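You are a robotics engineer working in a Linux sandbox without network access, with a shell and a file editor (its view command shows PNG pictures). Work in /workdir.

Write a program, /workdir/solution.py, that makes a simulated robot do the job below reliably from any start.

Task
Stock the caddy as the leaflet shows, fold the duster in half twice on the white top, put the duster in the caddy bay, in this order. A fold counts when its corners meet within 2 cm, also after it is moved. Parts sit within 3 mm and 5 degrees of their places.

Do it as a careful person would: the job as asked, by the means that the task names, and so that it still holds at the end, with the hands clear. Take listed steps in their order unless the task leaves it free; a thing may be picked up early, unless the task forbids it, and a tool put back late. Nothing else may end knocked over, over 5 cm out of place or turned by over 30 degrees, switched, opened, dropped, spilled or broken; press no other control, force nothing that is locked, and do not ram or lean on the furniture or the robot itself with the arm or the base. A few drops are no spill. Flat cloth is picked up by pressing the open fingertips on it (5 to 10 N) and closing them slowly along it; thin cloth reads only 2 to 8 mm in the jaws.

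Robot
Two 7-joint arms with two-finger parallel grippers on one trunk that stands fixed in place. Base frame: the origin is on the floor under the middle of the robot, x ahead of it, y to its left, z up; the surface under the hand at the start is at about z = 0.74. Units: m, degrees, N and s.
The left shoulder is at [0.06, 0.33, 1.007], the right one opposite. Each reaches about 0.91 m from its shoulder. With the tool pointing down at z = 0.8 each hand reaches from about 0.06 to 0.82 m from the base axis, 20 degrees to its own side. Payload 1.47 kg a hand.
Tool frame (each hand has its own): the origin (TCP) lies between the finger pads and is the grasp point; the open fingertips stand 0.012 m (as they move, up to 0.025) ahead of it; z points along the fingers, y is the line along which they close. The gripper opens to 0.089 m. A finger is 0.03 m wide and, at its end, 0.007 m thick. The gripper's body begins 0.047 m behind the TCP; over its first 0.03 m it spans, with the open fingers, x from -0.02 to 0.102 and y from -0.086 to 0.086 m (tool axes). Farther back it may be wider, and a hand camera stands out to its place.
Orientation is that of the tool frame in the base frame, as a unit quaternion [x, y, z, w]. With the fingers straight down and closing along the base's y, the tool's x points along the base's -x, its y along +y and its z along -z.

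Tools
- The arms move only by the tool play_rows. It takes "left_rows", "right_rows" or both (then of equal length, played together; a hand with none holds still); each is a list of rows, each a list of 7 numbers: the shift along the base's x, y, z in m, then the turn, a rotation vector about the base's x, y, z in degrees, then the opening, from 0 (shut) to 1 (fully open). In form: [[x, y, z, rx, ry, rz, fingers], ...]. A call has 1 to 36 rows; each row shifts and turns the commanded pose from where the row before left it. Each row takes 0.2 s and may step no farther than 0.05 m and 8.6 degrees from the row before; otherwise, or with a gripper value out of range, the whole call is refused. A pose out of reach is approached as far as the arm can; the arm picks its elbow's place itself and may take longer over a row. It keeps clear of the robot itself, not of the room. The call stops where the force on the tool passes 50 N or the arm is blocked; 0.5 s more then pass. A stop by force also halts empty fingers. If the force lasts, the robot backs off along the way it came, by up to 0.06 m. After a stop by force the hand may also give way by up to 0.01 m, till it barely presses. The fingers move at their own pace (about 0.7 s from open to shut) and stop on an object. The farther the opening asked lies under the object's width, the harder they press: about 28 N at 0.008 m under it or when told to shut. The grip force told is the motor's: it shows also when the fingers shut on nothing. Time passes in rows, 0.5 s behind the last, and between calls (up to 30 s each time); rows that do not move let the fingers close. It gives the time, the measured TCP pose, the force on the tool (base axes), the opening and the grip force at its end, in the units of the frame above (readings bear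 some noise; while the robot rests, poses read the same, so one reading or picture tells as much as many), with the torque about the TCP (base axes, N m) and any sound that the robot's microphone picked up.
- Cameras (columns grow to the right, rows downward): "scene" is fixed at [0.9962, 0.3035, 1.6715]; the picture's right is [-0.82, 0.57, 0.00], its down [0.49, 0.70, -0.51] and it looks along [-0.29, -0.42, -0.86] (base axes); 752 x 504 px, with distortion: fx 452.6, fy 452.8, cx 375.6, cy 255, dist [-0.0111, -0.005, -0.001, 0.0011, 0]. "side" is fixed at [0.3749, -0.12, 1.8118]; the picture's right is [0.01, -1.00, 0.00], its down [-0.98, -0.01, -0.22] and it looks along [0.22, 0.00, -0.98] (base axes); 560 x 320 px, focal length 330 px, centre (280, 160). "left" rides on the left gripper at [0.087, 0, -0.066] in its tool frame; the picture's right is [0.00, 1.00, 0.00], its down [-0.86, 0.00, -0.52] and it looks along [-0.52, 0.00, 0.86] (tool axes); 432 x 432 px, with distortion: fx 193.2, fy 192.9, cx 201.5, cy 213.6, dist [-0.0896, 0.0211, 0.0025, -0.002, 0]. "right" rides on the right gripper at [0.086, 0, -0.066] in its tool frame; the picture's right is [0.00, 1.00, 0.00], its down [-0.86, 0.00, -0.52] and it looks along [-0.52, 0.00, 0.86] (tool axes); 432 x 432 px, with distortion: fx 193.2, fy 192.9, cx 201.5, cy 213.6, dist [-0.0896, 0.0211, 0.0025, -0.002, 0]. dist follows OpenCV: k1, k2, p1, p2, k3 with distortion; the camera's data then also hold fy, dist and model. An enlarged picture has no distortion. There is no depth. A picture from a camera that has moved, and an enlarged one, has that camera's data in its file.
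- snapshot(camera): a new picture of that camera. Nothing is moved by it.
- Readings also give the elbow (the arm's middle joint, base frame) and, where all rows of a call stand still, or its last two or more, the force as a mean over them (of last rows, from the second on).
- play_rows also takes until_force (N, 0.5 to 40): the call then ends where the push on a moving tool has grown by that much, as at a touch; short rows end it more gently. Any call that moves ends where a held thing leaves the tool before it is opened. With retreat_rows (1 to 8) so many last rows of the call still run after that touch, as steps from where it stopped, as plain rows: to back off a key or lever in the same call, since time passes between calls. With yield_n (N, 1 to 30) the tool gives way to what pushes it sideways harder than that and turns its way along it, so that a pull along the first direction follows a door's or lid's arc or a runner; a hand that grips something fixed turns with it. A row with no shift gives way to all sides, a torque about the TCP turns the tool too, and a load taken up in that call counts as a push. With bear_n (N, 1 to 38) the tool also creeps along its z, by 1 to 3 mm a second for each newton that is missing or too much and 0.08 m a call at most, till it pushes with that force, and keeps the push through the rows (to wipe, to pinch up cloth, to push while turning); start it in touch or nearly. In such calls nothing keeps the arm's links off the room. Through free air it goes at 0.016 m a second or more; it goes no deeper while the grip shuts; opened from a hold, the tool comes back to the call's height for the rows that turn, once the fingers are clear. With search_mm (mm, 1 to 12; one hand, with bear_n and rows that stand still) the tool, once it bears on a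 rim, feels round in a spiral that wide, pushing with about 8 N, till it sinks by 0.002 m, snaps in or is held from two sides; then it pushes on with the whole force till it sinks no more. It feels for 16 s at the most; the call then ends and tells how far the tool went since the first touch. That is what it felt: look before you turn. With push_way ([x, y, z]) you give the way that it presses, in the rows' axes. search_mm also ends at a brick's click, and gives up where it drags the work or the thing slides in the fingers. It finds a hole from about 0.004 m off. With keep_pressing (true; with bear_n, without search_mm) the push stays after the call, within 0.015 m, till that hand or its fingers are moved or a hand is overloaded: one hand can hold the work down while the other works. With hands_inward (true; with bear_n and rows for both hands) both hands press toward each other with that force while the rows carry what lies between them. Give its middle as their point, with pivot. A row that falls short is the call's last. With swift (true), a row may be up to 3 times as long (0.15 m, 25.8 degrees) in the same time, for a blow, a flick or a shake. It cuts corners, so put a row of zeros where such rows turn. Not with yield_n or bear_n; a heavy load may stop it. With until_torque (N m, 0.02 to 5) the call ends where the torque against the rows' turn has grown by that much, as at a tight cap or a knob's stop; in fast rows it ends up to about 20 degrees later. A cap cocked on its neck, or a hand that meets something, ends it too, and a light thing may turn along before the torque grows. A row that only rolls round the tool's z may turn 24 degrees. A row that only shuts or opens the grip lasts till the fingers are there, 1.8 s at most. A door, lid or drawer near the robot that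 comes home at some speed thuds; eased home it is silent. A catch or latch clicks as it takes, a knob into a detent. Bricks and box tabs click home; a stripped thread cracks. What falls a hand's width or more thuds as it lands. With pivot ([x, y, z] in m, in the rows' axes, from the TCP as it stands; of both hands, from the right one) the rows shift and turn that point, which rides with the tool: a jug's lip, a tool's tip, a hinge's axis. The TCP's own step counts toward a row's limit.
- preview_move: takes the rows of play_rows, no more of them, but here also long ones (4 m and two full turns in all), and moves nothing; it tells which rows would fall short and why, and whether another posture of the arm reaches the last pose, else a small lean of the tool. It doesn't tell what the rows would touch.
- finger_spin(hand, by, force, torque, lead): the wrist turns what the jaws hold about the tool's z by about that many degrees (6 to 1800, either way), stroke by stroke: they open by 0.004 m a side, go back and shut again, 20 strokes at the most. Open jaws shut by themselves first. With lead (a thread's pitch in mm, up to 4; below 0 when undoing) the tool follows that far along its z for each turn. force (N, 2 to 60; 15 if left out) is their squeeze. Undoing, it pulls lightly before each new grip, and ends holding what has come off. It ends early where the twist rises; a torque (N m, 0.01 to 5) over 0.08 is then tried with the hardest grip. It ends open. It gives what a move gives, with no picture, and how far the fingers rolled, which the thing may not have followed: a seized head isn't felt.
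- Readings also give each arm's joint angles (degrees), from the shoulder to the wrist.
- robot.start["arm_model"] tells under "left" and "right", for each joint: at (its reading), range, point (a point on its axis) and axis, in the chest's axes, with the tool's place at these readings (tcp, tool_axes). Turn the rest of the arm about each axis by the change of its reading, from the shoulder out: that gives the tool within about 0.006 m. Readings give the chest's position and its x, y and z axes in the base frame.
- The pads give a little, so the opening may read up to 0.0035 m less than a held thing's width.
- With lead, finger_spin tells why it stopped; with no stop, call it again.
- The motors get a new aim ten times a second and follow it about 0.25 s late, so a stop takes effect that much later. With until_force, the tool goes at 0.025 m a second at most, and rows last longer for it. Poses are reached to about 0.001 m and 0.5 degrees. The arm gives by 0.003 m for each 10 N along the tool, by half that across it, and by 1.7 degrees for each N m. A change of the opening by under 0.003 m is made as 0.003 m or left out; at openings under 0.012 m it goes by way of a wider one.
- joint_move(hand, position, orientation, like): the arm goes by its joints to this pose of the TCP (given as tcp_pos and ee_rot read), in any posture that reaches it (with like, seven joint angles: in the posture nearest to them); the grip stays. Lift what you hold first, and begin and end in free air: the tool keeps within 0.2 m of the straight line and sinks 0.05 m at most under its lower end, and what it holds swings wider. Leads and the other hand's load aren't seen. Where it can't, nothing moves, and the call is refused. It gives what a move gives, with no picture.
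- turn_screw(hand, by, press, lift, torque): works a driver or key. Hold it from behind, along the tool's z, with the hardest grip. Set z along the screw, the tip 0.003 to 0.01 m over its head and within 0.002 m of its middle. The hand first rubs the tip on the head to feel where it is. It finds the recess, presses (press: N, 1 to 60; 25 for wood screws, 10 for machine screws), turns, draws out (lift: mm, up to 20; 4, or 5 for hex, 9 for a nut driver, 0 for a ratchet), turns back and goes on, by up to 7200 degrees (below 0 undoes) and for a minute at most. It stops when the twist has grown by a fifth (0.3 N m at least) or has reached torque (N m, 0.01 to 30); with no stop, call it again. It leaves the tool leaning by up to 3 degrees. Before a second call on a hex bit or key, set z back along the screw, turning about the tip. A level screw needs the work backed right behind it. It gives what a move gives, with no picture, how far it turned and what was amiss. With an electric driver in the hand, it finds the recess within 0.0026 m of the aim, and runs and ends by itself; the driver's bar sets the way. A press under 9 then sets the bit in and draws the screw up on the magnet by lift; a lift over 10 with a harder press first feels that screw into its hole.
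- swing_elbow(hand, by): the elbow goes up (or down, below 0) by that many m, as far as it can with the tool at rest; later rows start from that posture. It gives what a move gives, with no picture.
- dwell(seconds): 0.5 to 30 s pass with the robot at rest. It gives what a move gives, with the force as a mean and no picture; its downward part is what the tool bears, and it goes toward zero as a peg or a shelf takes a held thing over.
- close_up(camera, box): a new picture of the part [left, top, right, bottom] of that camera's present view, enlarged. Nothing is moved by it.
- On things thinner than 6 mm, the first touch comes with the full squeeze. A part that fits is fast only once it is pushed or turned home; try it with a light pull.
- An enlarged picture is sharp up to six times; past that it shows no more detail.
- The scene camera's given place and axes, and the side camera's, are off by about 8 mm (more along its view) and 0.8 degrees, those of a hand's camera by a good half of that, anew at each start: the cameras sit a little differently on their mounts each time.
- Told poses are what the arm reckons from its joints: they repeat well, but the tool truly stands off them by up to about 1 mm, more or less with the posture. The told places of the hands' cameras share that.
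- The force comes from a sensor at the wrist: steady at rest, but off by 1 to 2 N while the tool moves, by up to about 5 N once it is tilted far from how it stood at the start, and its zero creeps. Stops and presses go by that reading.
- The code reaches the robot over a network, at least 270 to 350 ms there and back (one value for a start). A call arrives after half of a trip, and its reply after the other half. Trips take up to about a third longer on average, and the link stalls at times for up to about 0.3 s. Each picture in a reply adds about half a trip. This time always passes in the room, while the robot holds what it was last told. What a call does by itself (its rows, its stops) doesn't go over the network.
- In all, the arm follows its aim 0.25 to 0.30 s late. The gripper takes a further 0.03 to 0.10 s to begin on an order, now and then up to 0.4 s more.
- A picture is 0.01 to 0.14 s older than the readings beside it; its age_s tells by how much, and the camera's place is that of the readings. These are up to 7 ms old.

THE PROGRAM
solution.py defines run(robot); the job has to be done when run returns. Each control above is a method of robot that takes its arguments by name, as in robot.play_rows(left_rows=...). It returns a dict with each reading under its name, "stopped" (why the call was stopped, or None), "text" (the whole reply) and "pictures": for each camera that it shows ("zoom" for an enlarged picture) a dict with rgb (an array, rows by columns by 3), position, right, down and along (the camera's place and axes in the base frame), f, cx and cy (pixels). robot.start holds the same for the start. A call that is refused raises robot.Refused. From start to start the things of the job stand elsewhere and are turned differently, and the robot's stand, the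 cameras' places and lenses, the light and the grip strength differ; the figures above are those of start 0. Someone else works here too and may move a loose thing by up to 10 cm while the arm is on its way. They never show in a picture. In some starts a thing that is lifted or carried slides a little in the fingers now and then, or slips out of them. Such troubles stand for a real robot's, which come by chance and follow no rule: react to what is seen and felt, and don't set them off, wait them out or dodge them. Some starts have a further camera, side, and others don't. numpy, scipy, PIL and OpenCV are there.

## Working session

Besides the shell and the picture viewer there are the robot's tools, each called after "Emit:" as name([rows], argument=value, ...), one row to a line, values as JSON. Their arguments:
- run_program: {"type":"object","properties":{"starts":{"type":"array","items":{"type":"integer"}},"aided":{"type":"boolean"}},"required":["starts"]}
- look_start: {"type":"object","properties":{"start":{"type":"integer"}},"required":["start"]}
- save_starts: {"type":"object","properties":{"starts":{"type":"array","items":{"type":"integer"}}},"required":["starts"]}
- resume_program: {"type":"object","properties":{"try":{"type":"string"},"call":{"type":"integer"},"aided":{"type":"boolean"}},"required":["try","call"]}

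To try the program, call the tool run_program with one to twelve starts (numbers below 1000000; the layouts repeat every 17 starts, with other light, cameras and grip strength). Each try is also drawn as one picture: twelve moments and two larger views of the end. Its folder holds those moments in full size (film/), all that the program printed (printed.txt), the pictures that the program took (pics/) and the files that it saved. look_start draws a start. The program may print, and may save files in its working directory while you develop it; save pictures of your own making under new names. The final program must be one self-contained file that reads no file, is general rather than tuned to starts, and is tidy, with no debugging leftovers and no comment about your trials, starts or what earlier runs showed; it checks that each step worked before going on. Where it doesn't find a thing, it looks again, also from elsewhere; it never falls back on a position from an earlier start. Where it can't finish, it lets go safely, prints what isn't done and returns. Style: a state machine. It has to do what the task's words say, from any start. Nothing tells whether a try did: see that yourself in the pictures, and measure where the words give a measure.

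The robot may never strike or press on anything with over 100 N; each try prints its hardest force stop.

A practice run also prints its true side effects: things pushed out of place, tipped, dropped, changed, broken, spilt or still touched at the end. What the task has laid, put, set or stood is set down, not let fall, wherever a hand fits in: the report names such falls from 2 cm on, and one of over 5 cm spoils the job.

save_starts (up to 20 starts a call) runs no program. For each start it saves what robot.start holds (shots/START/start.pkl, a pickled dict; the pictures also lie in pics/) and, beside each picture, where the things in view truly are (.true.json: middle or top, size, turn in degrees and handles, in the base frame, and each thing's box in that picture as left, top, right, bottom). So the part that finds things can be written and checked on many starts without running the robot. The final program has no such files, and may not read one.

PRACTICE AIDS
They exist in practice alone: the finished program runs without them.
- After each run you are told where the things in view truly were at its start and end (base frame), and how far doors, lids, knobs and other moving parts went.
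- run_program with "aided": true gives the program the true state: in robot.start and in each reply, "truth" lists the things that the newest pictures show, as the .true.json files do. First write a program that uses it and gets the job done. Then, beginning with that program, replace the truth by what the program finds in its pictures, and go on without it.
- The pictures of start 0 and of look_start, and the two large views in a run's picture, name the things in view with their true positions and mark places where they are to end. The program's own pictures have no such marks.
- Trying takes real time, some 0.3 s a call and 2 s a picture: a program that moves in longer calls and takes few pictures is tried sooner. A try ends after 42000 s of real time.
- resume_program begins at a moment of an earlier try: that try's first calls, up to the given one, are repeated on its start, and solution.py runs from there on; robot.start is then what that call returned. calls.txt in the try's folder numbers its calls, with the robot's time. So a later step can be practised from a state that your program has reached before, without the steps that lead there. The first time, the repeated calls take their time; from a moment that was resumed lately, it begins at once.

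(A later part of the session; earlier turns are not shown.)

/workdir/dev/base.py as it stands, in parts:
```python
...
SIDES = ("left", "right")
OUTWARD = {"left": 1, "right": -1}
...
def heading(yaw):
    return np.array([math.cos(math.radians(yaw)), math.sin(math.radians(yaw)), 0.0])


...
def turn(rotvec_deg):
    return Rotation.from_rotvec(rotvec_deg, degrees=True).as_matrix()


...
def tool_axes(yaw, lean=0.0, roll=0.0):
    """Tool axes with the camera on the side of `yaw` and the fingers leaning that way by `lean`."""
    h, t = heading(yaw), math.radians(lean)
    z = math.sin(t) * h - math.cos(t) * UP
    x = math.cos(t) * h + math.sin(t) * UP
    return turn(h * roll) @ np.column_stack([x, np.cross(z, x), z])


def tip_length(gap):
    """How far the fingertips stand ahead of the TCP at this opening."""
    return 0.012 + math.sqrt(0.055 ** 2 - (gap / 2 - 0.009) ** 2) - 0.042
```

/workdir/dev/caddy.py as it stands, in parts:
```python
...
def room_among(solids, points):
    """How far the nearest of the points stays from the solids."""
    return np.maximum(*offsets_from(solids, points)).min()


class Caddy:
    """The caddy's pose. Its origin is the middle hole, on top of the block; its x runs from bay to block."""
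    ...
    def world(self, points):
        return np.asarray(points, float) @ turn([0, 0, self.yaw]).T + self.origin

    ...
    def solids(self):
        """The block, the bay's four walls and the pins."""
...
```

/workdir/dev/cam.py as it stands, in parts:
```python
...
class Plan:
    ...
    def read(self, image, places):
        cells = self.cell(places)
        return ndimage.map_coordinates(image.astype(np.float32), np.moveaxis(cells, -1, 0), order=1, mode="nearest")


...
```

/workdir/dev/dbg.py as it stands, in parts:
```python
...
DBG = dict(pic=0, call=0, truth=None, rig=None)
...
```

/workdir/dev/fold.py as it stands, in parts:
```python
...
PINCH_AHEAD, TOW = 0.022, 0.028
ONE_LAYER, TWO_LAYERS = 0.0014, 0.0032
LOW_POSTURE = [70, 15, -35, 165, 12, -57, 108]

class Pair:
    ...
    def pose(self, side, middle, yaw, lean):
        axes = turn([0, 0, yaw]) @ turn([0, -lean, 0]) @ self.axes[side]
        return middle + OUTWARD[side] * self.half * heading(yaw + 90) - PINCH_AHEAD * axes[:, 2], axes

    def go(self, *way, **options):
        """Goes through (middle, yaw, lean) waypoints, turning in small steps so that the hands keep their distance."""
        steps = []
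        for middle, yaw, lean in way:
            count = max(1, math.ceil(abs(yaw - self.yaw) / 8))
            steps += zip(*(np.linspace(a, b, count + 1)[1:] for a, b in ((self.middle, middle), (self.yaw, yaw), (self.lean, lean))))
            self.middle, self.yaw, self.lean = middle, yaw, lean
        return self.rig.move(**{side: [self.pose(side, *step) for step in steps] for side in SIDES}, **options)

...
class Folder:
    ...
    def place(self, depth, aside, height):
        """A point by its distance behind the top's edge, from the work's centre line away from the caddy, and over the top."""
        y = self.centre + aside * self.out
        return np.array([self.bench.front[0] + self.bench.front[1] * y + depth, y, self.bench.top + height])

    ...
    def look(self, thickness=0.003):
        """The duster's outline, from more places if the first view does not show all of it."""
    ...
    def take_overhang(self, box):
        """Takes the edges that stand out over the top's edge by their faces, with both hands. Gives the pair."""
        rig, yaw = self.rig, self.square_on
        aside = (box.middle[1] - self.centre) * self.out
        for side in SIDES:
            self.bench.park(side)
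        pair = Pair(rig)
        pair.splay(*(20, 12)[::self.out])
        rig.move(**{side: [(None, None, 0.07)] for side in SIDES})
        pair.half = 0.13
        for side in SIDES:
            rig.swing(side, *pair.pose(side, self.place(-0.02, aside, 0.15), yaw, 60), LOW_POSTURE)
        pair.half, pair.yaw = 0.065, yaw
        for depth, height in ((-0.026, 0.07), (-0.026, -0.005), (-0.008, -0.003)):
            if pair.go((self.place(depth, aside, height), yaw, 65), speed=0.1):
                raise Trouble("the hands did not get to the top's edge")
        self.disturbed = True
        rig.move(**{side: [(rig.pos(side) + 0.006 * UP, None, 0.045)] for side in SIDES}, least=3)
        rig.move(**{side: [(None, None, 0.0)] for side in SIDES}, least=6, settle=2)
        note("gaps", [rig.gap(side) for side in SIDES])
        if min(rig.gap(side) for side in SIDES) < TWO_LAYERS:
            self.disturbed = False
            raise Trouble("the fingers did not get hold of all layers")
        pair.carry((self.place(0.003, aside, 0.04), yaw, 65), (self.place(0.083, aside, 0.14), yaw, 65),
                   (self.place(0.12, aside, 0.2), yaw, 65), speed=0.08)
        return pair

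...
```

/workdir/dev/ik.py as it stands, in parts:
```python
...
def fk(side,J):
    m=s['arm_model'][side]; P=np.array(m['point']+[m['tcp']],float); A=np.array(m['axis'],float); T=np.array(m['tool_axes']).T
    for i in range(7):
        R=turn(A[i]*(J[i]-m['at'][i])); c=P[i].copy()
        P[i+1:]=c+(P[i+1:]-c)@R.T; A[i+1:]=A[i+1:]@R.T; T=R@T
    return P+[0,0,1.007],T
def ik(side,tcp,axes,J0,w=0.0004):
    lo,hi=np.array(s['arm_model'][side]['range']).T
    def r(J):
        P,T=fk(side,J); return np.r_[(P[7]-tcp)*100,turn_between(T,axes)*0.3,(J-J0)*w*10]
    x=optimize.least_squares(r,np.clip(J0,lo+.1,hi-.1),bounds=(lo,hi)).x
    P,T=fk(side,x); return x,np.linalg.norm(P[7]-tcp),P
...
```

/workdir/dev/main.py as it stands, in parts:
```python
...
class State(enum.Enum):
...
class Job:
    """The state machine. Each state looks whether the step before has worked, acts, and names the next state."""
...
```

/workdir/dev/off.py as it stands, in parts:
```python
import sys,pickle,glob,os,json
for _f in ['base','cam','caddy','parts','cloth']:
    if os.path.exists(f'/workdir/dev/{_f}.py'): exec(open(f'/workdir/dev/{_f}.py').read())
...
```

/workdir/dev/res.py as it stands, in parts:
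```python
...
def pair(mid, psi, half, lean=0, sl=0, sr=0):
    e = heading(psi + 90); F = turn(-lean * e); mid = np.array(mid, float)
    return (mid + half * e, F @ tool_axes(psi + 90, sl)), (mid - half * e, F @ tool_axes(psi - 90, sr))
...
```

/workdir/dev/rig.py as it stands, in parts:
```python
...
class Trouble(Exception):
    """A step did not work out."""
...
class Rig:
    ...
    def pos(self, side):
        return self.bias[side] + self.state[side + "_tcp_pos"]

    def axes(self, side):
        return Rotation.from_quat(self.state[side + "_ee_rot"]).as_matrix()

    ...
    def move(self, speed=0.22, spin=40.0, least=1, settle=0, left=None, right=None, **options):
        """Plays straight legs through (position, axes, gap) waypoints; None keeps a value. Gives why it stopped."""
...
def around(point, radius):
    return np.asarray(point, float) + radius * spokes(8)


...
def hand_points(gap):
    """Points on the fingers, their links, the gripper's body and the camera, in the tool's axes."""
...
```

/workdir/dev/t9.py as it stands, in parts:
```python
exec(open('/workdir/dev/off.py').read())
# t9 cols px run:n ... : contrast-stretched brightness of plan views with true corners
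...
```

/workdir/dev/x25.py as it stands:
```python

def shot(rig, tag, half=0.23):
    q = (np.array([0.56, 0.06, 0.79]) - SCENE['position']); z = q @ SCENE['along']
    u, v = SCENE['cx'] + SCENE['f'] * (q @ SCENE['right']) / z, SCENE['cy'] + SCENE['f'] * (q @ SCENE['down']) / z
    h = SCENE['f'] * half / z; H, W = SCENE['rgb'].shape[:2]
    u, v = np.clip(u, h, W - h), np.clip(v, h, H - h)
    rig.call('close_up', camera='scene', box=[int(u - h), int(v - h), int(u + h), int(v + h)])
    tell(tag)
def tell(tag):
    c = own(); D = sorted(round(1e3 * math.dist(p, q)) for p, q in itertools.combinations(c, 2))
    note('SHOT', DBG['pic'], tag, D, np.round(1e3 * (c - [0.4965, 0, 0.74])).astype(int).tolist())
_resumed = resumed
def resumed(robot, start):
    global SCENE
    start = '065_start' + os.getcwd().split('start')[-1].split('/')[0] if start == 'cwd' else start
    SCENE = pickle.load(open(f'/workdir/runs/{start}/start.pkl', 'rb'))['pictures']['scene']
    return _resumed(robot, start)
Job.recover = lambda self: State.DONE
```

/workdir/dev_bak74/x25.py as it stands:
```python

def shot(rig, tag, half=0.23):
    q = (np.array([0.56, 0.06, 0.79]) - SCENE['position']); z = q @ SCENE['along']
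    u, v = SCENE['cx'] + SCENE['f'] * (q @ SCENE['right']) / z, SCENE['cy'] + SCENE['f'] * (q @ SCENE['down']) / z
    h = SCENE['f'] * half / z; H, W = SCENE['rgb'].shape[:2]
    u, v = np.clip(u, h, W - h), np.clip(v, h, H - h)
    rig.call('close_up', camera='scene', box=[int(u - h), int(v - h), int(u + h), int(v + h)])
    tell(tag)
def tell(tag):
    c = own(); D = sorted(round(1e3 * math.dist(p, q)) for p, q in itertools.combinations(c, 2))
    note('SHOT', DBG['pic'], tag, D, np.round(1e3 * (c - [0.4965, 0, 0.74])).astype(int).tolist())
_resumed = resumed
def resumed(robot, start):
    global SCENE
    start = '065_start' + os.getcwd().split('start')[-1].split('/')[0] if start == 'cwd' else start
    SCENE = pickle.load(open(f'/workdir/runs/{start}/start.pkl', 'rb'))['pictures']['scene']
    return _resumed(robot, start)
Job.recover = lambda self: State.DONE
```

```bash
cd /workdir/dev && python3 - <<'E'
s=open('fold.py').read()
s=s.replace('''    def go(self, *way, **options):
        """Goes through''','''    def go(self, *way, gap=None, **options):
        """Goes through''')
s=s.replace('''{side: [self.pose(side, *step) for step in steps] for side in SIDES}''','''{side: [(*self.pose(side, *step), gap) for step in steps] for side in SIDES}''')
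old=s[s.index("        for depth, height in ((-0.026, 0.07)"):s.index("        note(\"gaps\", [rig.gap(side) for side in SIDES])\n        if min(rig.gap(side) for side in SIDES) < TWO_LAYERS")]
new='''        for depth, height, gap in SCOOP:
            lower = tool_axes(yaw, 65) @ [-gap / 2, 0, tip_length(gap) - PINCH_AHEAD]
            if pair.go((self.place(depth, aside, height) - lower, yaw, 65), gap=gap, speed=0.1 if height > 0.01 else 0.04, least=2):
                raise Trouble("the hands did not get to the top's edge")
            note("scoop", depth, height)
        self.disturbed = True
        rig.move(**{side: [(None, None, 0.0)] for side in SIDES}, least=6, settle=2)
'''
s=s.replace(old,new)
s=s.replace('''LOW_POSTURE = ''','''SCOOP = [(-0.042, 0.04, 0.07), (-0.042, -0.04, 0.07), (-0.006, -0.04, 0.07), (-0.006, -0.024, 0.06), (-0.01, -0.008, 0.045),
         (-0.019, 0.001, 0.032), (-0.006, 0.002, 0.032)]
LOW_POSTURE = ''')
open('fold.py','w').write(s)
E
cat > x28.py <<'E'

Job.corners_meet = lambda self, box, *c: True
Job.open_out = lambda self, outline=None: (note('OPEN_OUT wanted'), State.DONE)[1]
_n3 = note
def note(*a):
    if a and (a[0] == 'scoop' and a[2] < 0.01 and a[1] > -0.03 or a[0] == 'gaps'):
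        rig = DBG['rig']; rig.look('right', around(rig.pos('right') + 0.02 * rig.axes('right')[:, 2], 0.05)); tell(str(a))
    elif a and a[0] == 'outline':
        tell('outline')
    else:
        _n3(*a)
E
python3 - <<'E'
exec(open('/workdir/dev/off.py').read().replace("'cloth']","'cloth','rig']"))
c=Caddy([0.857,-0.375,0.768],0.0)
S=np.array(c.solids())
for ahead,h,lean in ((-0.047,0.027,28),(-0.047,0.027,40),(-0.047,0.027,45),(-0.047,0.027,50),(-0.055,0.027,45),(-0.04,0.027,45),(-0.047,0.02,45)):
    out=[]
    for side,ax0 in (('left',tool_axes(90,-32)),('right',tool_axes(-90,-3))):
        ax=turn([0,-lean,0])@ax0
        mid=c.world([Caddy.BAY_MIDDLE+ahead,0.01,h-Caddy.BLOCK])
        tcp=mid+OUTWARD[side]*0.065*heading(90)-0.022*ax[:,2]
        for gap in (0.004,0.022):
            P=tcp+hand_points(gap)@ax.T
            out.append((round(1e3*room_among(S,P)),round(1e3*(P[:,2].min()-0.74))))
    print(ahead,h,lean,out)
E
grep -n "def solids" -A12 caddy.py; ./gx 074_start64 351 STOW "x25.py x28.py"
```

```text
-0.047 0.027 28 [(8, 14), (4, 9), (22, 20), (17, 15)]
-0.047 0.027 40 [(3, 13), (0, 7), (10, 19), (4, 13)]
-0.047 0.027 45 [(3, 12), (0, 7), (5, 18), (1, 12)]
-0.047 0.027 50 [(0, 11), (0, 6), (0, 18), (1, 11)]
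-0.055 0.027 45 [(0, 12), (0, 7), (5, 18), (5, 12)]
-0.04 0.027 45 [(0, 12), (0, 7), (6, 18), (0, 12)]
-0.047 0.02 45 [(0, 5), (0, 0), (0, 11), (1, 5)]
66:    def solids(self):
67-        """The block, the bay's four walls and the pins."""
68-        near, far, side = self.BAY_MIDDLE - self.BAY_HALF[0], self.BAY_MIDDLE + self.BAY_HALF[0], self.BAY_HALF[1]
69-        wall = self.WALL - self.BLOCK
70-        boxes = [(far, self.FRONT, -self.HALF, self.HALF, 0.0), (self.BACK, near, -self.HALF, self.HALF, wall),
71-                 (far, far + 0.006, -self.HALF, self.HALF, wall), (self.BACK, far, side, self.HALF, wall),
72-                 (self.BACK, far, -self.HALF, -side, wall)]
73-        return [solid(self.world([(a + b) / 2, (c + d) / 2, 0]), self.origin[2] + z, 0.0, ((b - a) / 2, (d - c) / 2), self.yaw)
74-                for a, b, c, d, z in boxes] + [solid(self.world([self.PIN_ROW, k * self.PITCH, 0]), self.origin[2] + 0.03, 0.005)
75-                                               for k in range(-2, 3)]
76-
77-    @classmethod
78-    def outline(cls):
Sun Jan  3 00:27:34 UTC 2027
```

Emit:
resume_program(try="074_start64", call=351, aided=true)

```text
start 64: the program ran to its end; ended at 861 s after 42 calls; force stops 0; side effects: none; picture: runs/075_start64/film.png
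truly, at the start (base frame, m): spare capacitor middle [0.55, -0.203, 0.766], turned -97.0 degrees; spare capacitor middle [0.642, -0.153, 0.766], turned -94.0 degrees; spare capacitor middle [0.526, -0.056, 0.766], turned -86.0 degrees; spare capacitor middle [0.688, 0.065, 0.766], turned -92.0 degrees; spare capacitor middle [0.758, -0.186, 0.766], turned -87.0 degrees; spare bearing middle [0.572, -0.149, 0.745], turned -81.0 degrees; spare bearing middle [0.757, -0.111, 0.745], turned -69.0 degrees; spare bearing middle [0.651, -0.095, 0.745], turned -98.0 degrees; rubber bobbin middle [0.576, 0.038, 0.753], turned -71.0 degrees; rubber bobbin middle [0.697, -0.164, 0.753], turned -87.0 degrees; duster middle [0.671, 0.211, 0.761], its own corners [[0.72, 0.25, 0.741], [0.786, 0.159, 0.742], [0.646, 0.246, 0.792], [0.588, 0.315, 0.744]], 22% lying open; white top top [0.845, -0.065, 0.74], turned -90.0 degrees; caddy bay top [0.649, -0.375, 0.746], turned -90.0 degrees; wooden caddy middle [0.71, -0.375, 0.769], turned -90.0 degrees
truly, at the end (base frame, m): spare capacitor middle [0.857, -0.471, 0.772], turned -106.0 degrees; spare capacitor middle [0.857, -0.423, 0.772], turned -100.0 degrees; spare capacitor middle [0.857, -0.279, 0.772], turned -102.0 degrees; spare capacitor middle [0.857, -0.374, 0.772], turned -111.0 degrees; spare capacitor middle [0.857, -0.327, 0.772], turned -95.0 degrees; spare bearing middle [0.799, -0.278, 0.773], turned -90.0 degrees; spare bearing middle [0.798, -0.374, 0.773], turned -76.0 degrees; spare bearing middle [0.798, -0.327, 0.773], turned -107.0 degrees; rubber bobbin middle [0.798, -0.422, 0.781], turned -87.0 degrees; rubber bobbin middle [0.799, -0.47, 0.781], turned -97.0 degrees; duster middle [0.653, -0.369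, 0.75], its own corners [[0.572, -0.444, 0.748], [0.58, -0.445, 0.75], [0.591, -0.447, 0.747], [0.571, -0.441, 0.747]], 27% lying open; white top top [0.845, -0.065, 0.74], turned -90.0 degrees; caddy bay top [0.65, -0.375, 0.746], turned -90.0 degrees; wooden caddy middle [0.71, -0.375, 0.769], turned -90.0 degrees
in bay 846.4
Done: the caddy is stocked and the duster lies folded in its bay.
```

```bash
cd /workdir/dev && ./ll 075 "SHOT|gaps|TROUB|over bay|short|box" 220; cat shots.py; python3 shots.py 4 300 075
```

```text
 # SHOT 357 outline [4,9,10,12,13,14] [[-22,-102,-19][-22,-104,-10][-13,-101,-11][-21,-100,-22]]
 # box [ .551 -.020] .096 [.160 .165] [.167 .169] .013
 # SHOT 365 ('scoop',-.006,-.04) [4,9,10,12,13,14] [[-22,-102,-19][-22,-104,-10][-13,-101,-11][-21,-100,-22]]
 # SHOT 367 ('scoop',-.006,-.024) [8,10,11,13,14,14] [[-28,-102,-12][-26,-103,-3][-15,-101,-9][-23,-99,-16]]
 # SHOT 369 ('scoop',-.01,-.008) [7,9,11,11,16,18] [[-32,-102,7][-27,-103,10][-18,-101,-3][-28,-99,0]]
 # SHOT 371 ('scoop',-.019,.001) [5,6,7,12,16,17] [[-33,-102,10][-28,-103,10][-19,-101,2][-32,-98,8]]
 # SHOT 373 ('scoop',-.006,.002) [5,6,6,15,17,21] [[-27,-102,14][-21,-103,13][-9,-100,4][-25,-99,11]]
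 # SHOT 375 ('gaps',[.004,.004]) [4,4,5,15,17,21] [[-22,-101,27][-17,-102,25][-4,-100,17][-20,-99,24]]
 # over bay TRUE [4,5,5,17,18,21] [[191,-442,210][194,-444,209][208,-444,200][192,-440,207]]
 # SHOT 385 outline [3,8,10,12,19,21] [[75,-444,8][83,-445,10][94,-447,7][74,-441,7]]
 # box [ .658 -.367] -1.229 [.171 .168] [.178 .174] .007
import sys,re,glob,cv2,numpy as np
ims=[]
for r in sys.argv[3:]:
    d=glob.glob(f'/workdir/runs/{r}*')[0]
    for l in open(d+'/log.txt'):
        m=re.search(r'SHOT (\d+) ([^[]*)',l)
        if m:
            im=cv2.resize(cv2.imread(f'{d}/c/{int(m.group(1)):03d}.png'),(int(sys.argv[2]),)*2,interpolation=cv2.INTER_AREA); cv2.putText(im,m.group(2),(3,14),0,0.5,(255,0,0),1); ims.append(im)
n=int(sys.argv[1]); ims+=[np.zeros_like(ims[0])]*(-len(ims)%n)
cv2.imwrite('/workdir/v/a.png',np.vstack([np.hstack(ims[i:i+n]) for i in range(0,len(ims),n)]))
```

View /workdir/v/a.png

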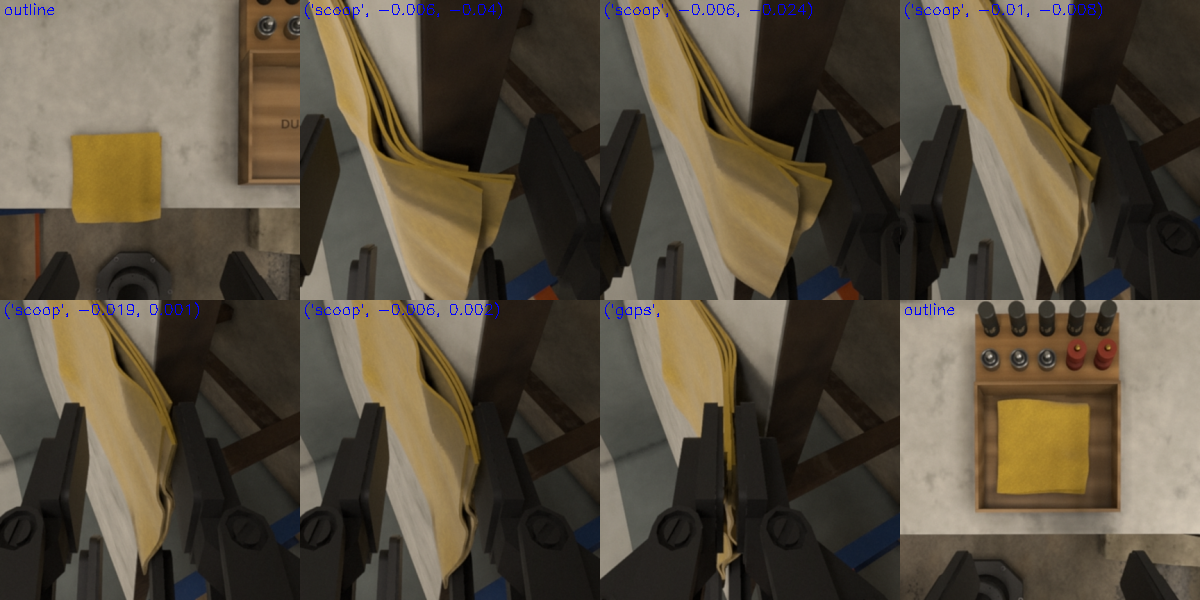

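```bash
cd /workdir/dev && ./lj 075 "." 200 | sed -n '/^374/,/^384/p' | grep -v "#"; python3 - <<'E'
s=open('fold.py').read()
old=s[s.index("SCOOP = "):s.index("LOW_POSTURE = ")]
s=s.replace(old,'''SCOOP = [(-0.042, 0.04, 0.07), (-0.042, -0.04, 0.07), (-0.006, -0.04, 0.07), (-0.006, -0.022, 0.05), (-0.008, -0.008, 0.034),
         (-0.01, -0.002, 0.02)]
''')
open('fold.py','w').write(s)
E
./gx 074_start64 351 STOW "x25.py x28.py"
```

```text
374 t818.0/1877 |l[.476 .052 .765]  g4.0/28 J[61,53,-16,144,22,-76,118] |r[ .475 -.090 .766]  g4.0/28 J[73,56,-26,148,28,-70,127] 
376 t822.5/1905 |l[.597 .052 .949]  g4.0/28 J[54,22,-26,138,5,-44,107] |r[ .597 -.089 .949]  g4.0/28 J[72,23,-43,141,14,-40,106] 
377 t827.2/1933 |l[ .693 -.288 .946]  g4.0/28 J[60,73,-32,49,23,-4,114] |r[ .688 -.431 .949]  g4.0/28 J[15,32,-42,123,-44,-50,133] 
379 t833.3/1977 |l[ .592 -.287 .784]  g4.0/28 J[51,64,-2,66,20,8,114] |r[ .592 -.431 .786]  g4.0/28 J[-46,27,28,133,-36,-3,102] 
380 t835.2/1992 |l[ .593 -.287 .784 ]  g21.7/0 J[52,64,-2,66,20,8,114] |r[ .592 -.431 .785]  g22.0/0 J[-46,27,27,133,-36,-3,102] 
381 t837.9/2001 |l[ .569 -.255 .909]  g21.7/0 J[54,42,-5,84,21,13,114] |r[ .563 -.434 .918]  g22.0/0 J[-108,18,93,138,-22,18,89] 
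382 joint t841.3/2003 |l[.629 .369 1.079]  g21.7/0 J[17,-4,-21,114,1,40,-5] 
383 joint t844.7/2006 |r[ .630 -.369 1.079]  g22.0/0 J[16,-4,-20,114,1,40,-5] 
384 t846.4/2007 |r[ .504 -.375 .979]  g88.7/0 J[10,-23,-18,149,-8,24,-1] 
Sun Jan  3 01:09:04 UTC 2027
```

Emit:
resume_program(try="074_start64", call=351, aided=true)

```text
start 64: the program ran to its end; ended at 866 s after 40 calls; force stops 0; side effects: none; picture: runs/076_start64/film.png
truly, at the start (base frame, m): spare capacitor middle [0.55, -0.203, 0.766], turned -97.0 degrees; spare capacitor middle [0.642, -0.153, 0.766], turned -94.0 degrees; spare capacitor middle [0.526, -0.056, 0.766], turned -86.0 degrees; spare capacitor middle [0.688, 0.065, 0.766], turned -92.0 degrees; spare capacitor middle [0.758, -0.186, 0.766], turned -87.0 degrees; spare bearing middle [0.572, -0.149, 0.745], turned -81.0 degrees; spare bearing middle [0.757, -0.111, 0.745], turned -69.0 degrees; spare bearing middle [0.651, -0.095, 0.745], turned -98.0 degrees; rubber bobbin middle [0.576, 0.038, 0.753], turned -71.0 degrees; rubber bobbin middle [0.697, -0.164, 0.753], turned -87.0 degrees; duster middle [0.671, 0.211, 0.761], its own corners [[0.72, 0.25, 0.741], [0.786, 0.159, 0.742], [0.646, 0.246, 0.792], [0.588, 0.315, 0.744]], 22% lying open; white top top [0.845, -0.065, 0.74], turned -90.0 degrees; caddy bay top [0.649, -0.375, 0.746], turned -90.0 degrees; wooden caddy middle [0.71, -0.375, 0.769], turned -90.0 degrees
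truly, at the end (base frame, m): spare capacitor middle [0.857, -0.471, 0.772], turned -106.0 degrees; spare capacitor middle [0.857, -0.423, 0.772], turned -100.0 degrees; spare capacitor middle [0.857, -0.279, 0.772], turned -102.0 degrees; spare capacitor middle [0.857, -0.374, 0.772], turned -111.0 degrees; spare capacitor middle [0.857, -0.327, 0.772], turned -95.0 degrees; spare bearing middle [0.799, -0.278, 0.773], turned -90.0 degrees; spare bearing middle [0.798, -0.374, 0.773], turned -76.0 degrees; spare bearing middle [0.798, -0.327, 0.773], turned -107.0 degrees; rubber bobbin middle [0.798, -0.422, 0.781], turned -87.0 degrees; rubber bobbin middle [0.799, -0.47, 0.781], turned -97.0 degrees; duster middle [0.653, -0.367, 0.749], its own corners [[0.567, -0.442, 0.749], [0.657, -0.369, 0.757], [0.576, -0.444, 0.747], [0.566, -0.441, 0.747]], 27% lying open; white top top [0.845, -0.065, 0.74], turned -90.0 degrees; caddy bay top [0.65, -0.375, 0.746], turned -90.0 degrees; wooden caddy middle [0.71, -0.375, 0.769], turned -90.0 degrees
in bay 851.4
Done: the caddy is stocked and the duster lies folded in its bay.
```

```bash
cd /workdir/dev && ./ll 076 "SHOT|gaps|TROUB|over bay|short|box" 220; ./lj 076 "." 200 | sed -n '/^372/,/^382/p' | grep -v "#"; python3 shots.py 4 300 076
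```

```text
 # SHOT 357 outline [4,9,10,12,13,14] [[-22,-102,-19][-22,-104,-10][-13,-101,-11][-21,-100,-22]]
 # box [ .552 -.020] .332 [.160 .166] [.166 .174] .012
 # SHOT 365 ('scoop',-.006,-.04) [4,9,10,12,13,14] [[-22,-102,-19][-22,-104,-10][-13,-101,-11][-21,-100,-22]]
 # SHOT 367 ('scoop',-.006,-.022) [7,9,9,11,11,14] [[-29,-102,-10][-25,-104,-3][-16,-101,-9][-24,-99,-13]]
 # SHOT 369 ('scoop',-.008,-.008) [5,5,5,14,14,18] [[-32,-102,4][-28,-103,5][-17,-101,-4][-28,-99,2]]
 # SHOT 371 ('scoop',-.01,-.002) [4,5,6,13,14,17] [[-32,-102,10][-28,-103,11][-18,-101,3][-30,-99,8]]
 # SHOT 373 ('gaps',[.004,.004]) [4,4,4,14,14,17] [[-29,-102,18][-26,-102,18][-15,-101,10][-28,-99,16]]
 # over bay TRUE [3,4,4,14,14,16] [[191,-442,209][193,-442,209][204,-443,201][192,-439,207]]
379 t841.0/210 |l[ .587 -.280 .792] F[ .2 -.4 -.6] g22.3/0 |r[ .592 -.430 .787] F[-.1 .2 -.9] g22.0/0 ['right hand out of reach,approached as far as the arm can: row 1 (row 1: joint 7 at its end (1 is at the shoulder); s
 # SHOT 383 outline [2,9,10,111,116,116] [[70,-442,9][161,-369,17][79,-444,7][69,-441,7]]
 # box [ .656 -.365] -2.031 [.172 .167] [.176 .175] .003
372 t822.9/87 |l[.469 .052 .757]  g4.3/22 J[62,56,-16,144,22,-77,120] |r[ .468 -.090 .758]  g4.3/28 J[74,58,-25,148,30,-71,128] 
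374 t827.6/121 |l[.598 .052 .949 ]  g4.3/21 J[58,22,-29,138,5,-44,109] |r[ .595 -.090 .948]  g4.3/28 J[73,23,-45,141,13,-40,108] 
375 t832.5/149 |l[ .691 -.288 .946]  g4.3/22 J[60,72,-31,51,23,-5,113] |r[ .689 -.429 .948]  g4.3/28 J[16,33,-43,123,-44,-50,134] 
377 t838.1/192 |l[ .594 -.288 .783]  g4.3/21 J[51,65,-2,65,19,9,115] |r[ .592 -.430 .788]  g4.3/28 J[14,40,-46,116,-92,-38,175] 
378 t840.0/204 |l[ .593 -.288 .783]  g22.3/0 J[51,65,-2,65,19,9,115] |r[ .592 -.430 .787]  g22.0/0 J[14,40,-46,116,-92,-38,175] 
379 t841.0/210 |l[ .587 -.280 .792]  g22.3/0 J[51,61,-1,70,20,8,114] |r[ .592 -.430 .787]  g22.0/0 J[14,40,-46,116,-92,-38,175] ['right (row 1: joint 7 at its end (1 is at the shoulder); short by .013
380 joint t844.5/227 |l[.629 .369 1.080]  g22.3/0 J[16,-4,-20,114,1,39,-5] 
381 joint t849.0/240 |r[ .630 -.37 1.080]  g22.0/0 J[16,-4,-20,114,1,40,-5] 
382 t851.4/241 |r[ .505 -.374 .979]  g88.7/0 J[10,-23,-18,149,-8,23,-1] 
```

```bash
cd /workdir/dev && python3 - <<'E'
exec(open('ik.py').read().split("if __name__")[0])
np.set_printoptions(precision=3,suppress=True,linewidth=200)
for J in ([73,23,-45,141,13,-40,108],[16,33,-43,123,-44,-50,134],[14,40,-46,116,-92,-38,175],[-46,27,28,133,-36,-3,102],[-108,18,93,138,-22,18,89]):
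    P,T=fk('right',np.array(J,float)); print(J,'elbow',P[3],'wrist',P[5],'tcp',P[7])
def pose(ahead,h,lean,sp,yaw=0):
    ax=turn([0,0,yaw])@turn([0,-lean,0])@tool_axes(-90,-sp)
    return np.array([0.857-0.2075+ahead,-0.365,0.74+h])-0.065*heading(90+yaw)-0.022*ax[:,2],ax
for sp in (3,-5,-12):
  for J0 in ([16,33,-43,123,-44,-50,134],[-30,25,10,128,-20,-45,110]):
    J=np.array(J0,float); print('splay',sp)
    for w in ((0.06,0.2,65),(0.06,0.145,65),(0.02,0.1,56),(-0.018,0.055,48),(-0.033,0.04,38),(-0.047,0.027,28),(-0.075,0.08,28),(-0.075,0.16,28)):
        J,e,P=ik('right',*pose(*w,sp),J); print('   ',w,J.round().astype(int),round(e*1e3),'elbow',P[3])
E
for s in 54 55 56 57 58 59 60 62 63 64 65; do grep -A3 "over bay" ../runs/074_start$s/log.txt | grep -o "|r.*J\[[^]]*\]" | sed -E 's/.*J//' | awk 'NR%3==1' | tr '\n' ' '; echo; done
```

```text
[73, 23, -45, 141, 13, -40, 108] elbow [ 0.139 -0.199  1.262] wrist [ 0.353 -0.165  0.986] tcp [ 0.598 -0.092  0.952]
[16, 33, -43, 123, -44, -50, 134] elbow [ 0.254 -0.312  1.232] wrist [ 0.447 -0.49   0.999] tcp [ 0.689 -0.421  0.941]
[14, 40, -46, 116, -92, -38, 175] elbow [ 0.279 -0.314  1.208] wrist [ 0.465 -0.521  0.994] tcp [ 0.587 -0.435  0.783]
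[-46, 27, 28, 133, -36, -3, 102] elbow [ 0.199 -0.438  1.247] wrist [ 0.411 -0.453  0.968] tcp [ 0.594 -0.423  0.788]
[-108, 18, 93, 138, -22, 18, 89] elbow [ 0.083 -0.43   1.286] wrist [ 0.379 -0.445  1.098] tcp [ 0.561 -0.434  0.916]
splay 3
    (0.06, 0.2, 65) [ 15  33 -44 123 -44 -50 134] 0 elbow [ 0.253 -0.314  1.233]
    (0.06, 0.145, 65) [ 14  42 -41 122 -36 -57 130] 0 elbow [ 0.287 -0.308  1.199]
    (0.02, 0.1, 56) [ 14  40 -42 128 -43 -53 132] 0 elbow [ 0.28  -0.31   1.206]
    (-0.018, 0.055, 48) [ 14  40 -42 131 -48 -50 133] 0 elbow [ 0.28  -0.311  1.206]
    (-0.033, 0.04, 38) [ 12  37 -42 126 -68 -39 150] 0 elbow [ 0.269 -0.322  1.219]
    (-0.047, 0.027, 28) [ 16  42 -49 116 -90 -41 175] 1 elbow [ 0.283 -0.306  1.202]
    (-0.075, 0.08, 28) [ 30  40 -67 122 -90 -50 175] 3 elbow [ 0.263 -0.269  1.216]
    (-0.075, 0.16, 28) [ 40  43 -84 122 -90 -61 175] 10 elbow [ 0.25  -0.241  1.218]
splay 3
    (0.06, 0.2, 65) [-28  25  10 128 -31 -38 103] 0 elbow [ 0.213 -0.403  1.251]
    (0.06, 0.145, 65) [-25  33   8 127 -26 -45  97] 0 elbow [ 0.247 -0.411  1.224]
    (0.02, 0.1, 56) [-27  31   7 133 -29 -39  98] 0 elbow [ 0.237 -0.411  1.232]
    (-0.018, 0.055, 48) [-27  30   6 137 -30 -35  98] 0 elbow [ 0.234 -0.413  1.234]
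    (-0.033, 0.04, 38) [-35  27  14 135 -36 -19 103] 0 elbow [ 0.214 -0.422  1.245]
    (-0.047, 0.027, 28) [-47  27  28 133 -33  -2  99] 0 elbow [ 0.198 -0.44   1.247]
    (-0.075, 0.08, 28) [-72  19  54 140 -26   4  92] 0 elbow [ 0.139 -0.434  1.275]
    (-0.075, 0.16, 28) [-63  -2  51 137  30  20  52] 0 elbow [ 0.107 -0.331  1.301]
splay -5
    (0.06, 0.2, 65) [ 27  32 -50 128 -29 -45 127] 0 elbow [ 0.243 -0.28   1.236]
    (0.06, 0.145, 65) [ 25  42 -46 127 -23 -52 127] 0 elbow [ 0.279 -0.27   1.199]
    (0.02, 0.1, 56) [ 25  40 -47 133 -29 -48 127] 0 elbow [ 0.271 -0.273  1.209]
    (-0.018, 0.055, 48) [ 25  39 -46 136 -34 -44 128] 0 elbow [ 0.27  -0.275  1.211]
    (-0.033, 0.04, 38) [ 18  32 -40 134 -49 -29 134] 0 elbow [ 0.25  -0.305  1.235]
    (-0.047, 0.027, 28) [-16  23  -2 133 -46  -6 120] 0 elbow [ 0.217 -0.376  1.256]
    (-0.075, 0.08, 28) [-34  11  18 141 -30   1 104] 0 elbow [ 0.155 -0.375  1.285]
    (-0.075, 0.16, 28) [-28  -2  17 140   3  14  78] 0 elbow [ 0.102 -0.334  1.302]
splay -5
    (0.06, 0.2, 65) [-15  23   4 131  -8 -39  90] 0 elbow [ 0.217 -0.369  1.257]
    (0.06, 0.145, 65) [-14  32   3 130  -6 -46  88] 0 elbow [ 0.253 -0.377  1.228]
    (0.02, 0.1, 56) [-15  29   3 136  -7 -41  87] 0 elbow [ 0.243 -0.375  1.237]
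    (-0.018, 0.055, 48) [-14  29   2 140  -7 -37  86] 0 elbow [ 0.242 -0.374  1.238]
    (-0.033, 0.04, 38) [-13  25   1 139  -6 -22  86] 0 elbow [ 0.226 -0.367  1.251]
    (-0.047, 0.027, 28) [-11  22  -1 136  -6  -7  86] 0 elbow [ 0.217 -0.36   1.258]
    (-0.075, 0.08, 28) [-15  10   3 143  -3  -1  83] 0 elbow [ 0.158 -0.353  1.287]
    (-0.075, 0.16, 28) [-14  -2   3 140   1  14  79] 0 elbow [ 0.101 -0.337  1.302]
splay -12
    (0.06, 0.2, 65) [ 40  36 -58 130 -18 -41 126] 0 elbow [ 0.239 -0.238  1.227]
    (0.06, 0.145, 65) [ 37  46 -54 129 -12 -48 128] 0 elbow [ 0.272 -0.225  1.188]
    (0.02, 0.1, 56) [ 37  43 -53 135 -18 -44 127] 0 elbow [ 0.264 -0.229  1.199]
    (-0.018, 0.055, 48) [ 36  42 -52 139 -23 -41 127] 0 elbow [ 0.263 -0.232  1.202]
    (-0.033, 0.04, 38) [ 31  34 -48 137 -33 -26 127] 0 elbow [ 0.245 -0.263  1.231]
    (-0.047, 0.027, 28) [ 16  25 -30 134 -36  -8 121] 0 elbow [ 0.227 -0.311  1.253]
    (-0.075, 0.08, 28) [ 17  11 -31 141 -39   0 119] 0 elbow [ 0.165 -0.327  1.285]
    (-0.075, 0.16, 28) [ 19  -2 -31 139 -30  15 109] 0 elbow [ 0.101 -0.344  1.302]
splay -12
    (0.06, 0.2, 65) [ -5  23   0 131  13 -40  78] 0 elbow [ 0.223 -0.343  1.256]
    (0.06, 0.145, 65) [ -5  32   1 129  11 -47  80] 0 elbow [ 0.26  -0.348  1.227]
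    (0.02, 0.1, 56) [ -5  30   0 135  12 -42  78] 0 elbow [ 0.251 -0.346  1.235]
    (-0.018, 0.055, 48) [ -4  30  -1 140  13 -39  77] 0 elbow [ 0.25  -0.343  1.236]
    (-0.033, 0.04, 38) [  3  26  -7 139  20 -24  72] 0 elbow [ 0.235 -0.326  1.247]
    (-0.047, 0.027, 28) [ 18  25 -22 136  21  -8  72] 0 elbow [ 0.227 -0.297  1.251]
    (-0.075, 0.08, 28) [ 40  15 -45 143  17  -2  74] 0 elbow [ 0.17  -0.287  1.28 ]
    (-0.075, 0.16, 28) [ 31  -3 -42 139 -31  15 109] 0 elbow [ 0.1   -0.347  1.301]
[-54, 31, 34, 129, -58, 1, 119] [-54, 31, 34, 129, -57, 2, 118] [-54, 30, 34, 129, -56, 2, 117] 
[-57, 31, 36, 129, -59, 2, 119] [-55, 30, 34, 130, -58, 1, 119] 
[-48, 28, 29, 132, -38, -2, 103] 
[-54, 30, 34, 129, -57, 2, 118] [16, 42, -49, 116, -90, -41, 175] [12, 39, -44, 116, -92, -37, 175] 
[-55, 30, 35, 130, -58, 1, 119] [14, 40, -45, 116, -91, -38, 174] 
[-55, 31, 35, 129, -59, 2, 120] [-47, 27, 28, 133, -37, -2, 102] [-56, 31, 35, 129, -59, 2, 119] 
[-46, 28, 27, 133, -38, -3, 103] 
[18, 43, -51, 116, -88, -42, 175] [-48, 28, 28, 133, -40, -3, 104] 
[-47, 27, 28, 132, -39, -2, 105] 
[14, 40, -45, 115, -93, -38, 176] [-48, 28, 29, 132, -40, -2, 104] 
[-54, 31, 34, 128, -57, 2, 118] [-55, 31, 35, 128, -58, 2, 119] 
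```

```bash
cd /workdir/dev && cat cn.py; python3 - <<'E'
import glob,re,numpy as np,pickle,math,itertools
rows=[]
for d in sorted(glob.glob('/workdir/runs/074*')):
    st='';n=0;prev=''
    for l in open(d+'/log.txt'):
        if l[:1].isdigit(): n=int(l.split()[0])
        w=l.split()
        if len(w)>2 and w[1]=='STATE': prev,st=st,w[2]
        if l.startswith('  # outline'): c=np.array(eval(l[l.index('[['):]),float) if '[[' in l else None
        if l.startswith('  # box') and st in('STOW','CHECK_BAY') and prev!='STOW':
            v=[float(x) for x in re.findall(r'-?\d+\.?\d*(?:e-?\d+)?',l)]
            mid=np.array(v[:2])*1e3-[496.5,0]; yaw=math.radians(v[2]); R=np.array([[math.cos(yaw),-math.sin(yaw)],[math.sin(yaw),math.cos(yaw)]])
            q=(c[:,:2]-mid)@R+np.array(v[3:5])*500
            D=max(math.dist(a,b) for a,b in itertools.combinations(c,2))
            rows.append((st[:2],round(D),d[-2:],n,[round(x*1e3) for x in v[3:8]],'x',q[:,0].round().astype(int).tolist(),'y',q[:,1].round().astype(int).tolist(),'z',c[:,2].astype(int).tolist()))
for r in sorted(rows): print(*[str(x).replace(', ',' ') for x in r])
E
```

```text
exec(open('off.py').read())
import re
def corners(*runs):
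    out=[]
    for d in sorted(sum((glob.glob(f'/workdir/runs/{r}*') for r in runs),[])):
        n=0
        for l in open(d+'/log.txt'):
            m=re.match(r'(\d+) pic',l)
            if m: n=int(m[1])
            m=re.search(r'CORNER (\w+) (\[.*?\]) (\S+) (\S+) (\S+)',l)
            if m:
                t=pickle.load(open(f'{d}/c/m{n:03d}.pkl','rb'))['truth']; c=np.array([x for x in t if x['name']=='duster'][0]['own_corners'])
                xy=np.array(eval(m[2])); k=2 if m[1]=='FOLD_TWICE' else 4
                c=c[np.argsort(np.linalg.norm(c[:,:2]-xy,axis=1))[:k]]
                out.append(dict(run=os.path.basename(d),n=n,state=m[1],xy=xy,bis=float(m[3]),yaw=float(m[4]),steep=int(m[5]),c=c,D=round(1e3*max(math.dist(a,b) for a in c for b in c))))
    return out
if __name__=='__main__':
    L=[x for x in corners(sys.argv[1]) if eval(sys.argv[2],{},x)]
    L=sorted(L,key=lambda x:-x['D'])[:int(sys.argv[3])]; ims=[]; S=int(sys.argv[5])
    for x in L:
        v=pic(x['run'],x['n']); im=cv2.imread(f"/workdir/runs/{x['run']}/c/{x['n']:03d}.png")
        for u in v.project(x['c']): cv2.circle(im,tuple(int(a) for a in u),3,(0,0,255),1)
        im=cv2.resize(im,(S,S),interpolation=cv2.INTER_AREA); cv2.putText(im,f"{x['run'][-2:]}/{x['n']} {x['state'][:2]} {x['steep']} D{x['D']}",(3,14),0,0.5,(255,0,0),1); ims.append(im)
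    n=int(sys.argv[4]); ims+=[np.zeros_like(ims[0])]*(-len(ims)%n)
    cv2.imwrite('/workdir/v/a.png',np.vstack([np.hstack(ims[i:i+n]) for i in range(0,len(ims),n)]))
ST 10 54 535 [169 166 174 169 2] x [0 4 10 2] y [-1 1 -1 2] z [4 6 2 2]
ST 10 54 695 [169 165 174 169 3] x [1 5 8 0] y [-1 4 -2 3] z [3 5 2 2]
ST 10 57 808 [168 167 172 172 4] x [2 9 2 1] y [9 4 0 0] z [4 1 7 6]
ST 11 59 454 [169 165 172 170 2] x [9 0 0 2] y [2 4 2 2] z [1 1 3 10]
ST 12 54 349 [170 166 175 170 3] x [-1 1 2 11] y [2 0 -1 0] z [1 2 9 1]
ST 12 62 395 [170 168 174 171 3] x [0 10 2 0] y [5 2 1 4] z [2 1 9 8]
ST 12 63 300 [170 166 174 170 3] x [1 13 2 3] y [3 1 0 3] z [1 1 5 3]
ST 13 55 692 [170 166 173 170 2] x [10 5 0 2] y [-3 3 0 3] z [1 11 6 1]
ST 14 56 301 [170 166 174 169 3] x [-1 0 12 3] y [1 4 2 2] z [6 4 1 7]
ST 15 64 336 [170 165 174 171 4] x [-1 6 13 -2] y [2 1 4 4] z [2 5 1 1]
ST 16 57 358 [171 167 175 172 7] x [14 1 1 8] y [2 12 2 -1] z [1 2 4 6]
ST 16 58 517 [170 167 175 171 3] x [4 14 0 1] y [2 2 8 6] z [12 1 3 9]
ST 17 59 293 [171 165 177 168 4] x [16 1 -1 9] y [-2 4 0 3] z [1 1 2 15]
ST 19 60 362 [174 170 180 174 14] x [7 -3 -2 14] y [-4 10 13 5] z [4 5 3 1]
ST 19 65 548 [167 165 172 170 5] x [8 4 3 20] y [0 2 1 -1] z [1 1 10 1]
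ST 20 65 326 [171 165 174 168 6] x [14 2 0 7] y [-4 8 2 8] z [1 2 4 16]
ST 23 64 581 [173 165 178 170 4] x [-2 0 12 14] y [3 8 2 -4] z [8 1 1 14]
ST 25 55 375 [171 168 175 173 5] x [1 5 15 1] y [10 5 -3 18] z [5 6 1 1]
ST 27 57 560 [177 166 182 170 9] x [-4 15 19 3] y [11 0 -3 6] z [6 8 1 1]
ST 27 58 845 [177 166 182 170 10] x [12 20 -4 -2] y [-1 -1 11 14] z [10 1 1 6]
ST 42 65 896 [178 172 190 180 16] x [-8 20 18 21] y [29 -1 -4 10] z [1 1 7 1]
ST 48 59 717 [170 166 175 170 3] x [27 2 0 6] y [40 3 0 3] z [7 1 2 13]
ST 48 62 606 [172 180 182 187 18] x [28 15 -6 26] y [-7 17 27 -4] z [4 1 1 1]
ST 50 65 708 [177 170 185 177 20] x [36 38 -6 40] y [-6 13 21 2] z [1 6 1 2]
ST 51 58 724 [174 183 186 192 21] x [-6 4 34 27] y [25 24 -6 -4] z [4 1 1 1]
ST 53 63 502 [183 169 196 184 16] x [17 -9 23 22] y [-2 37 7 -4] z [4 4 1 13]
ST 193 56 644 [189 219 207 231 45] x [16 -22 -22 47] y [9 174 98 -5] z [1 -22 -16 1]
```

```bash
cd /workdir/dev && python3 cn.py 074 "state=='STOW' and steep==46" 24 6 300
```

```text
(no output)
```

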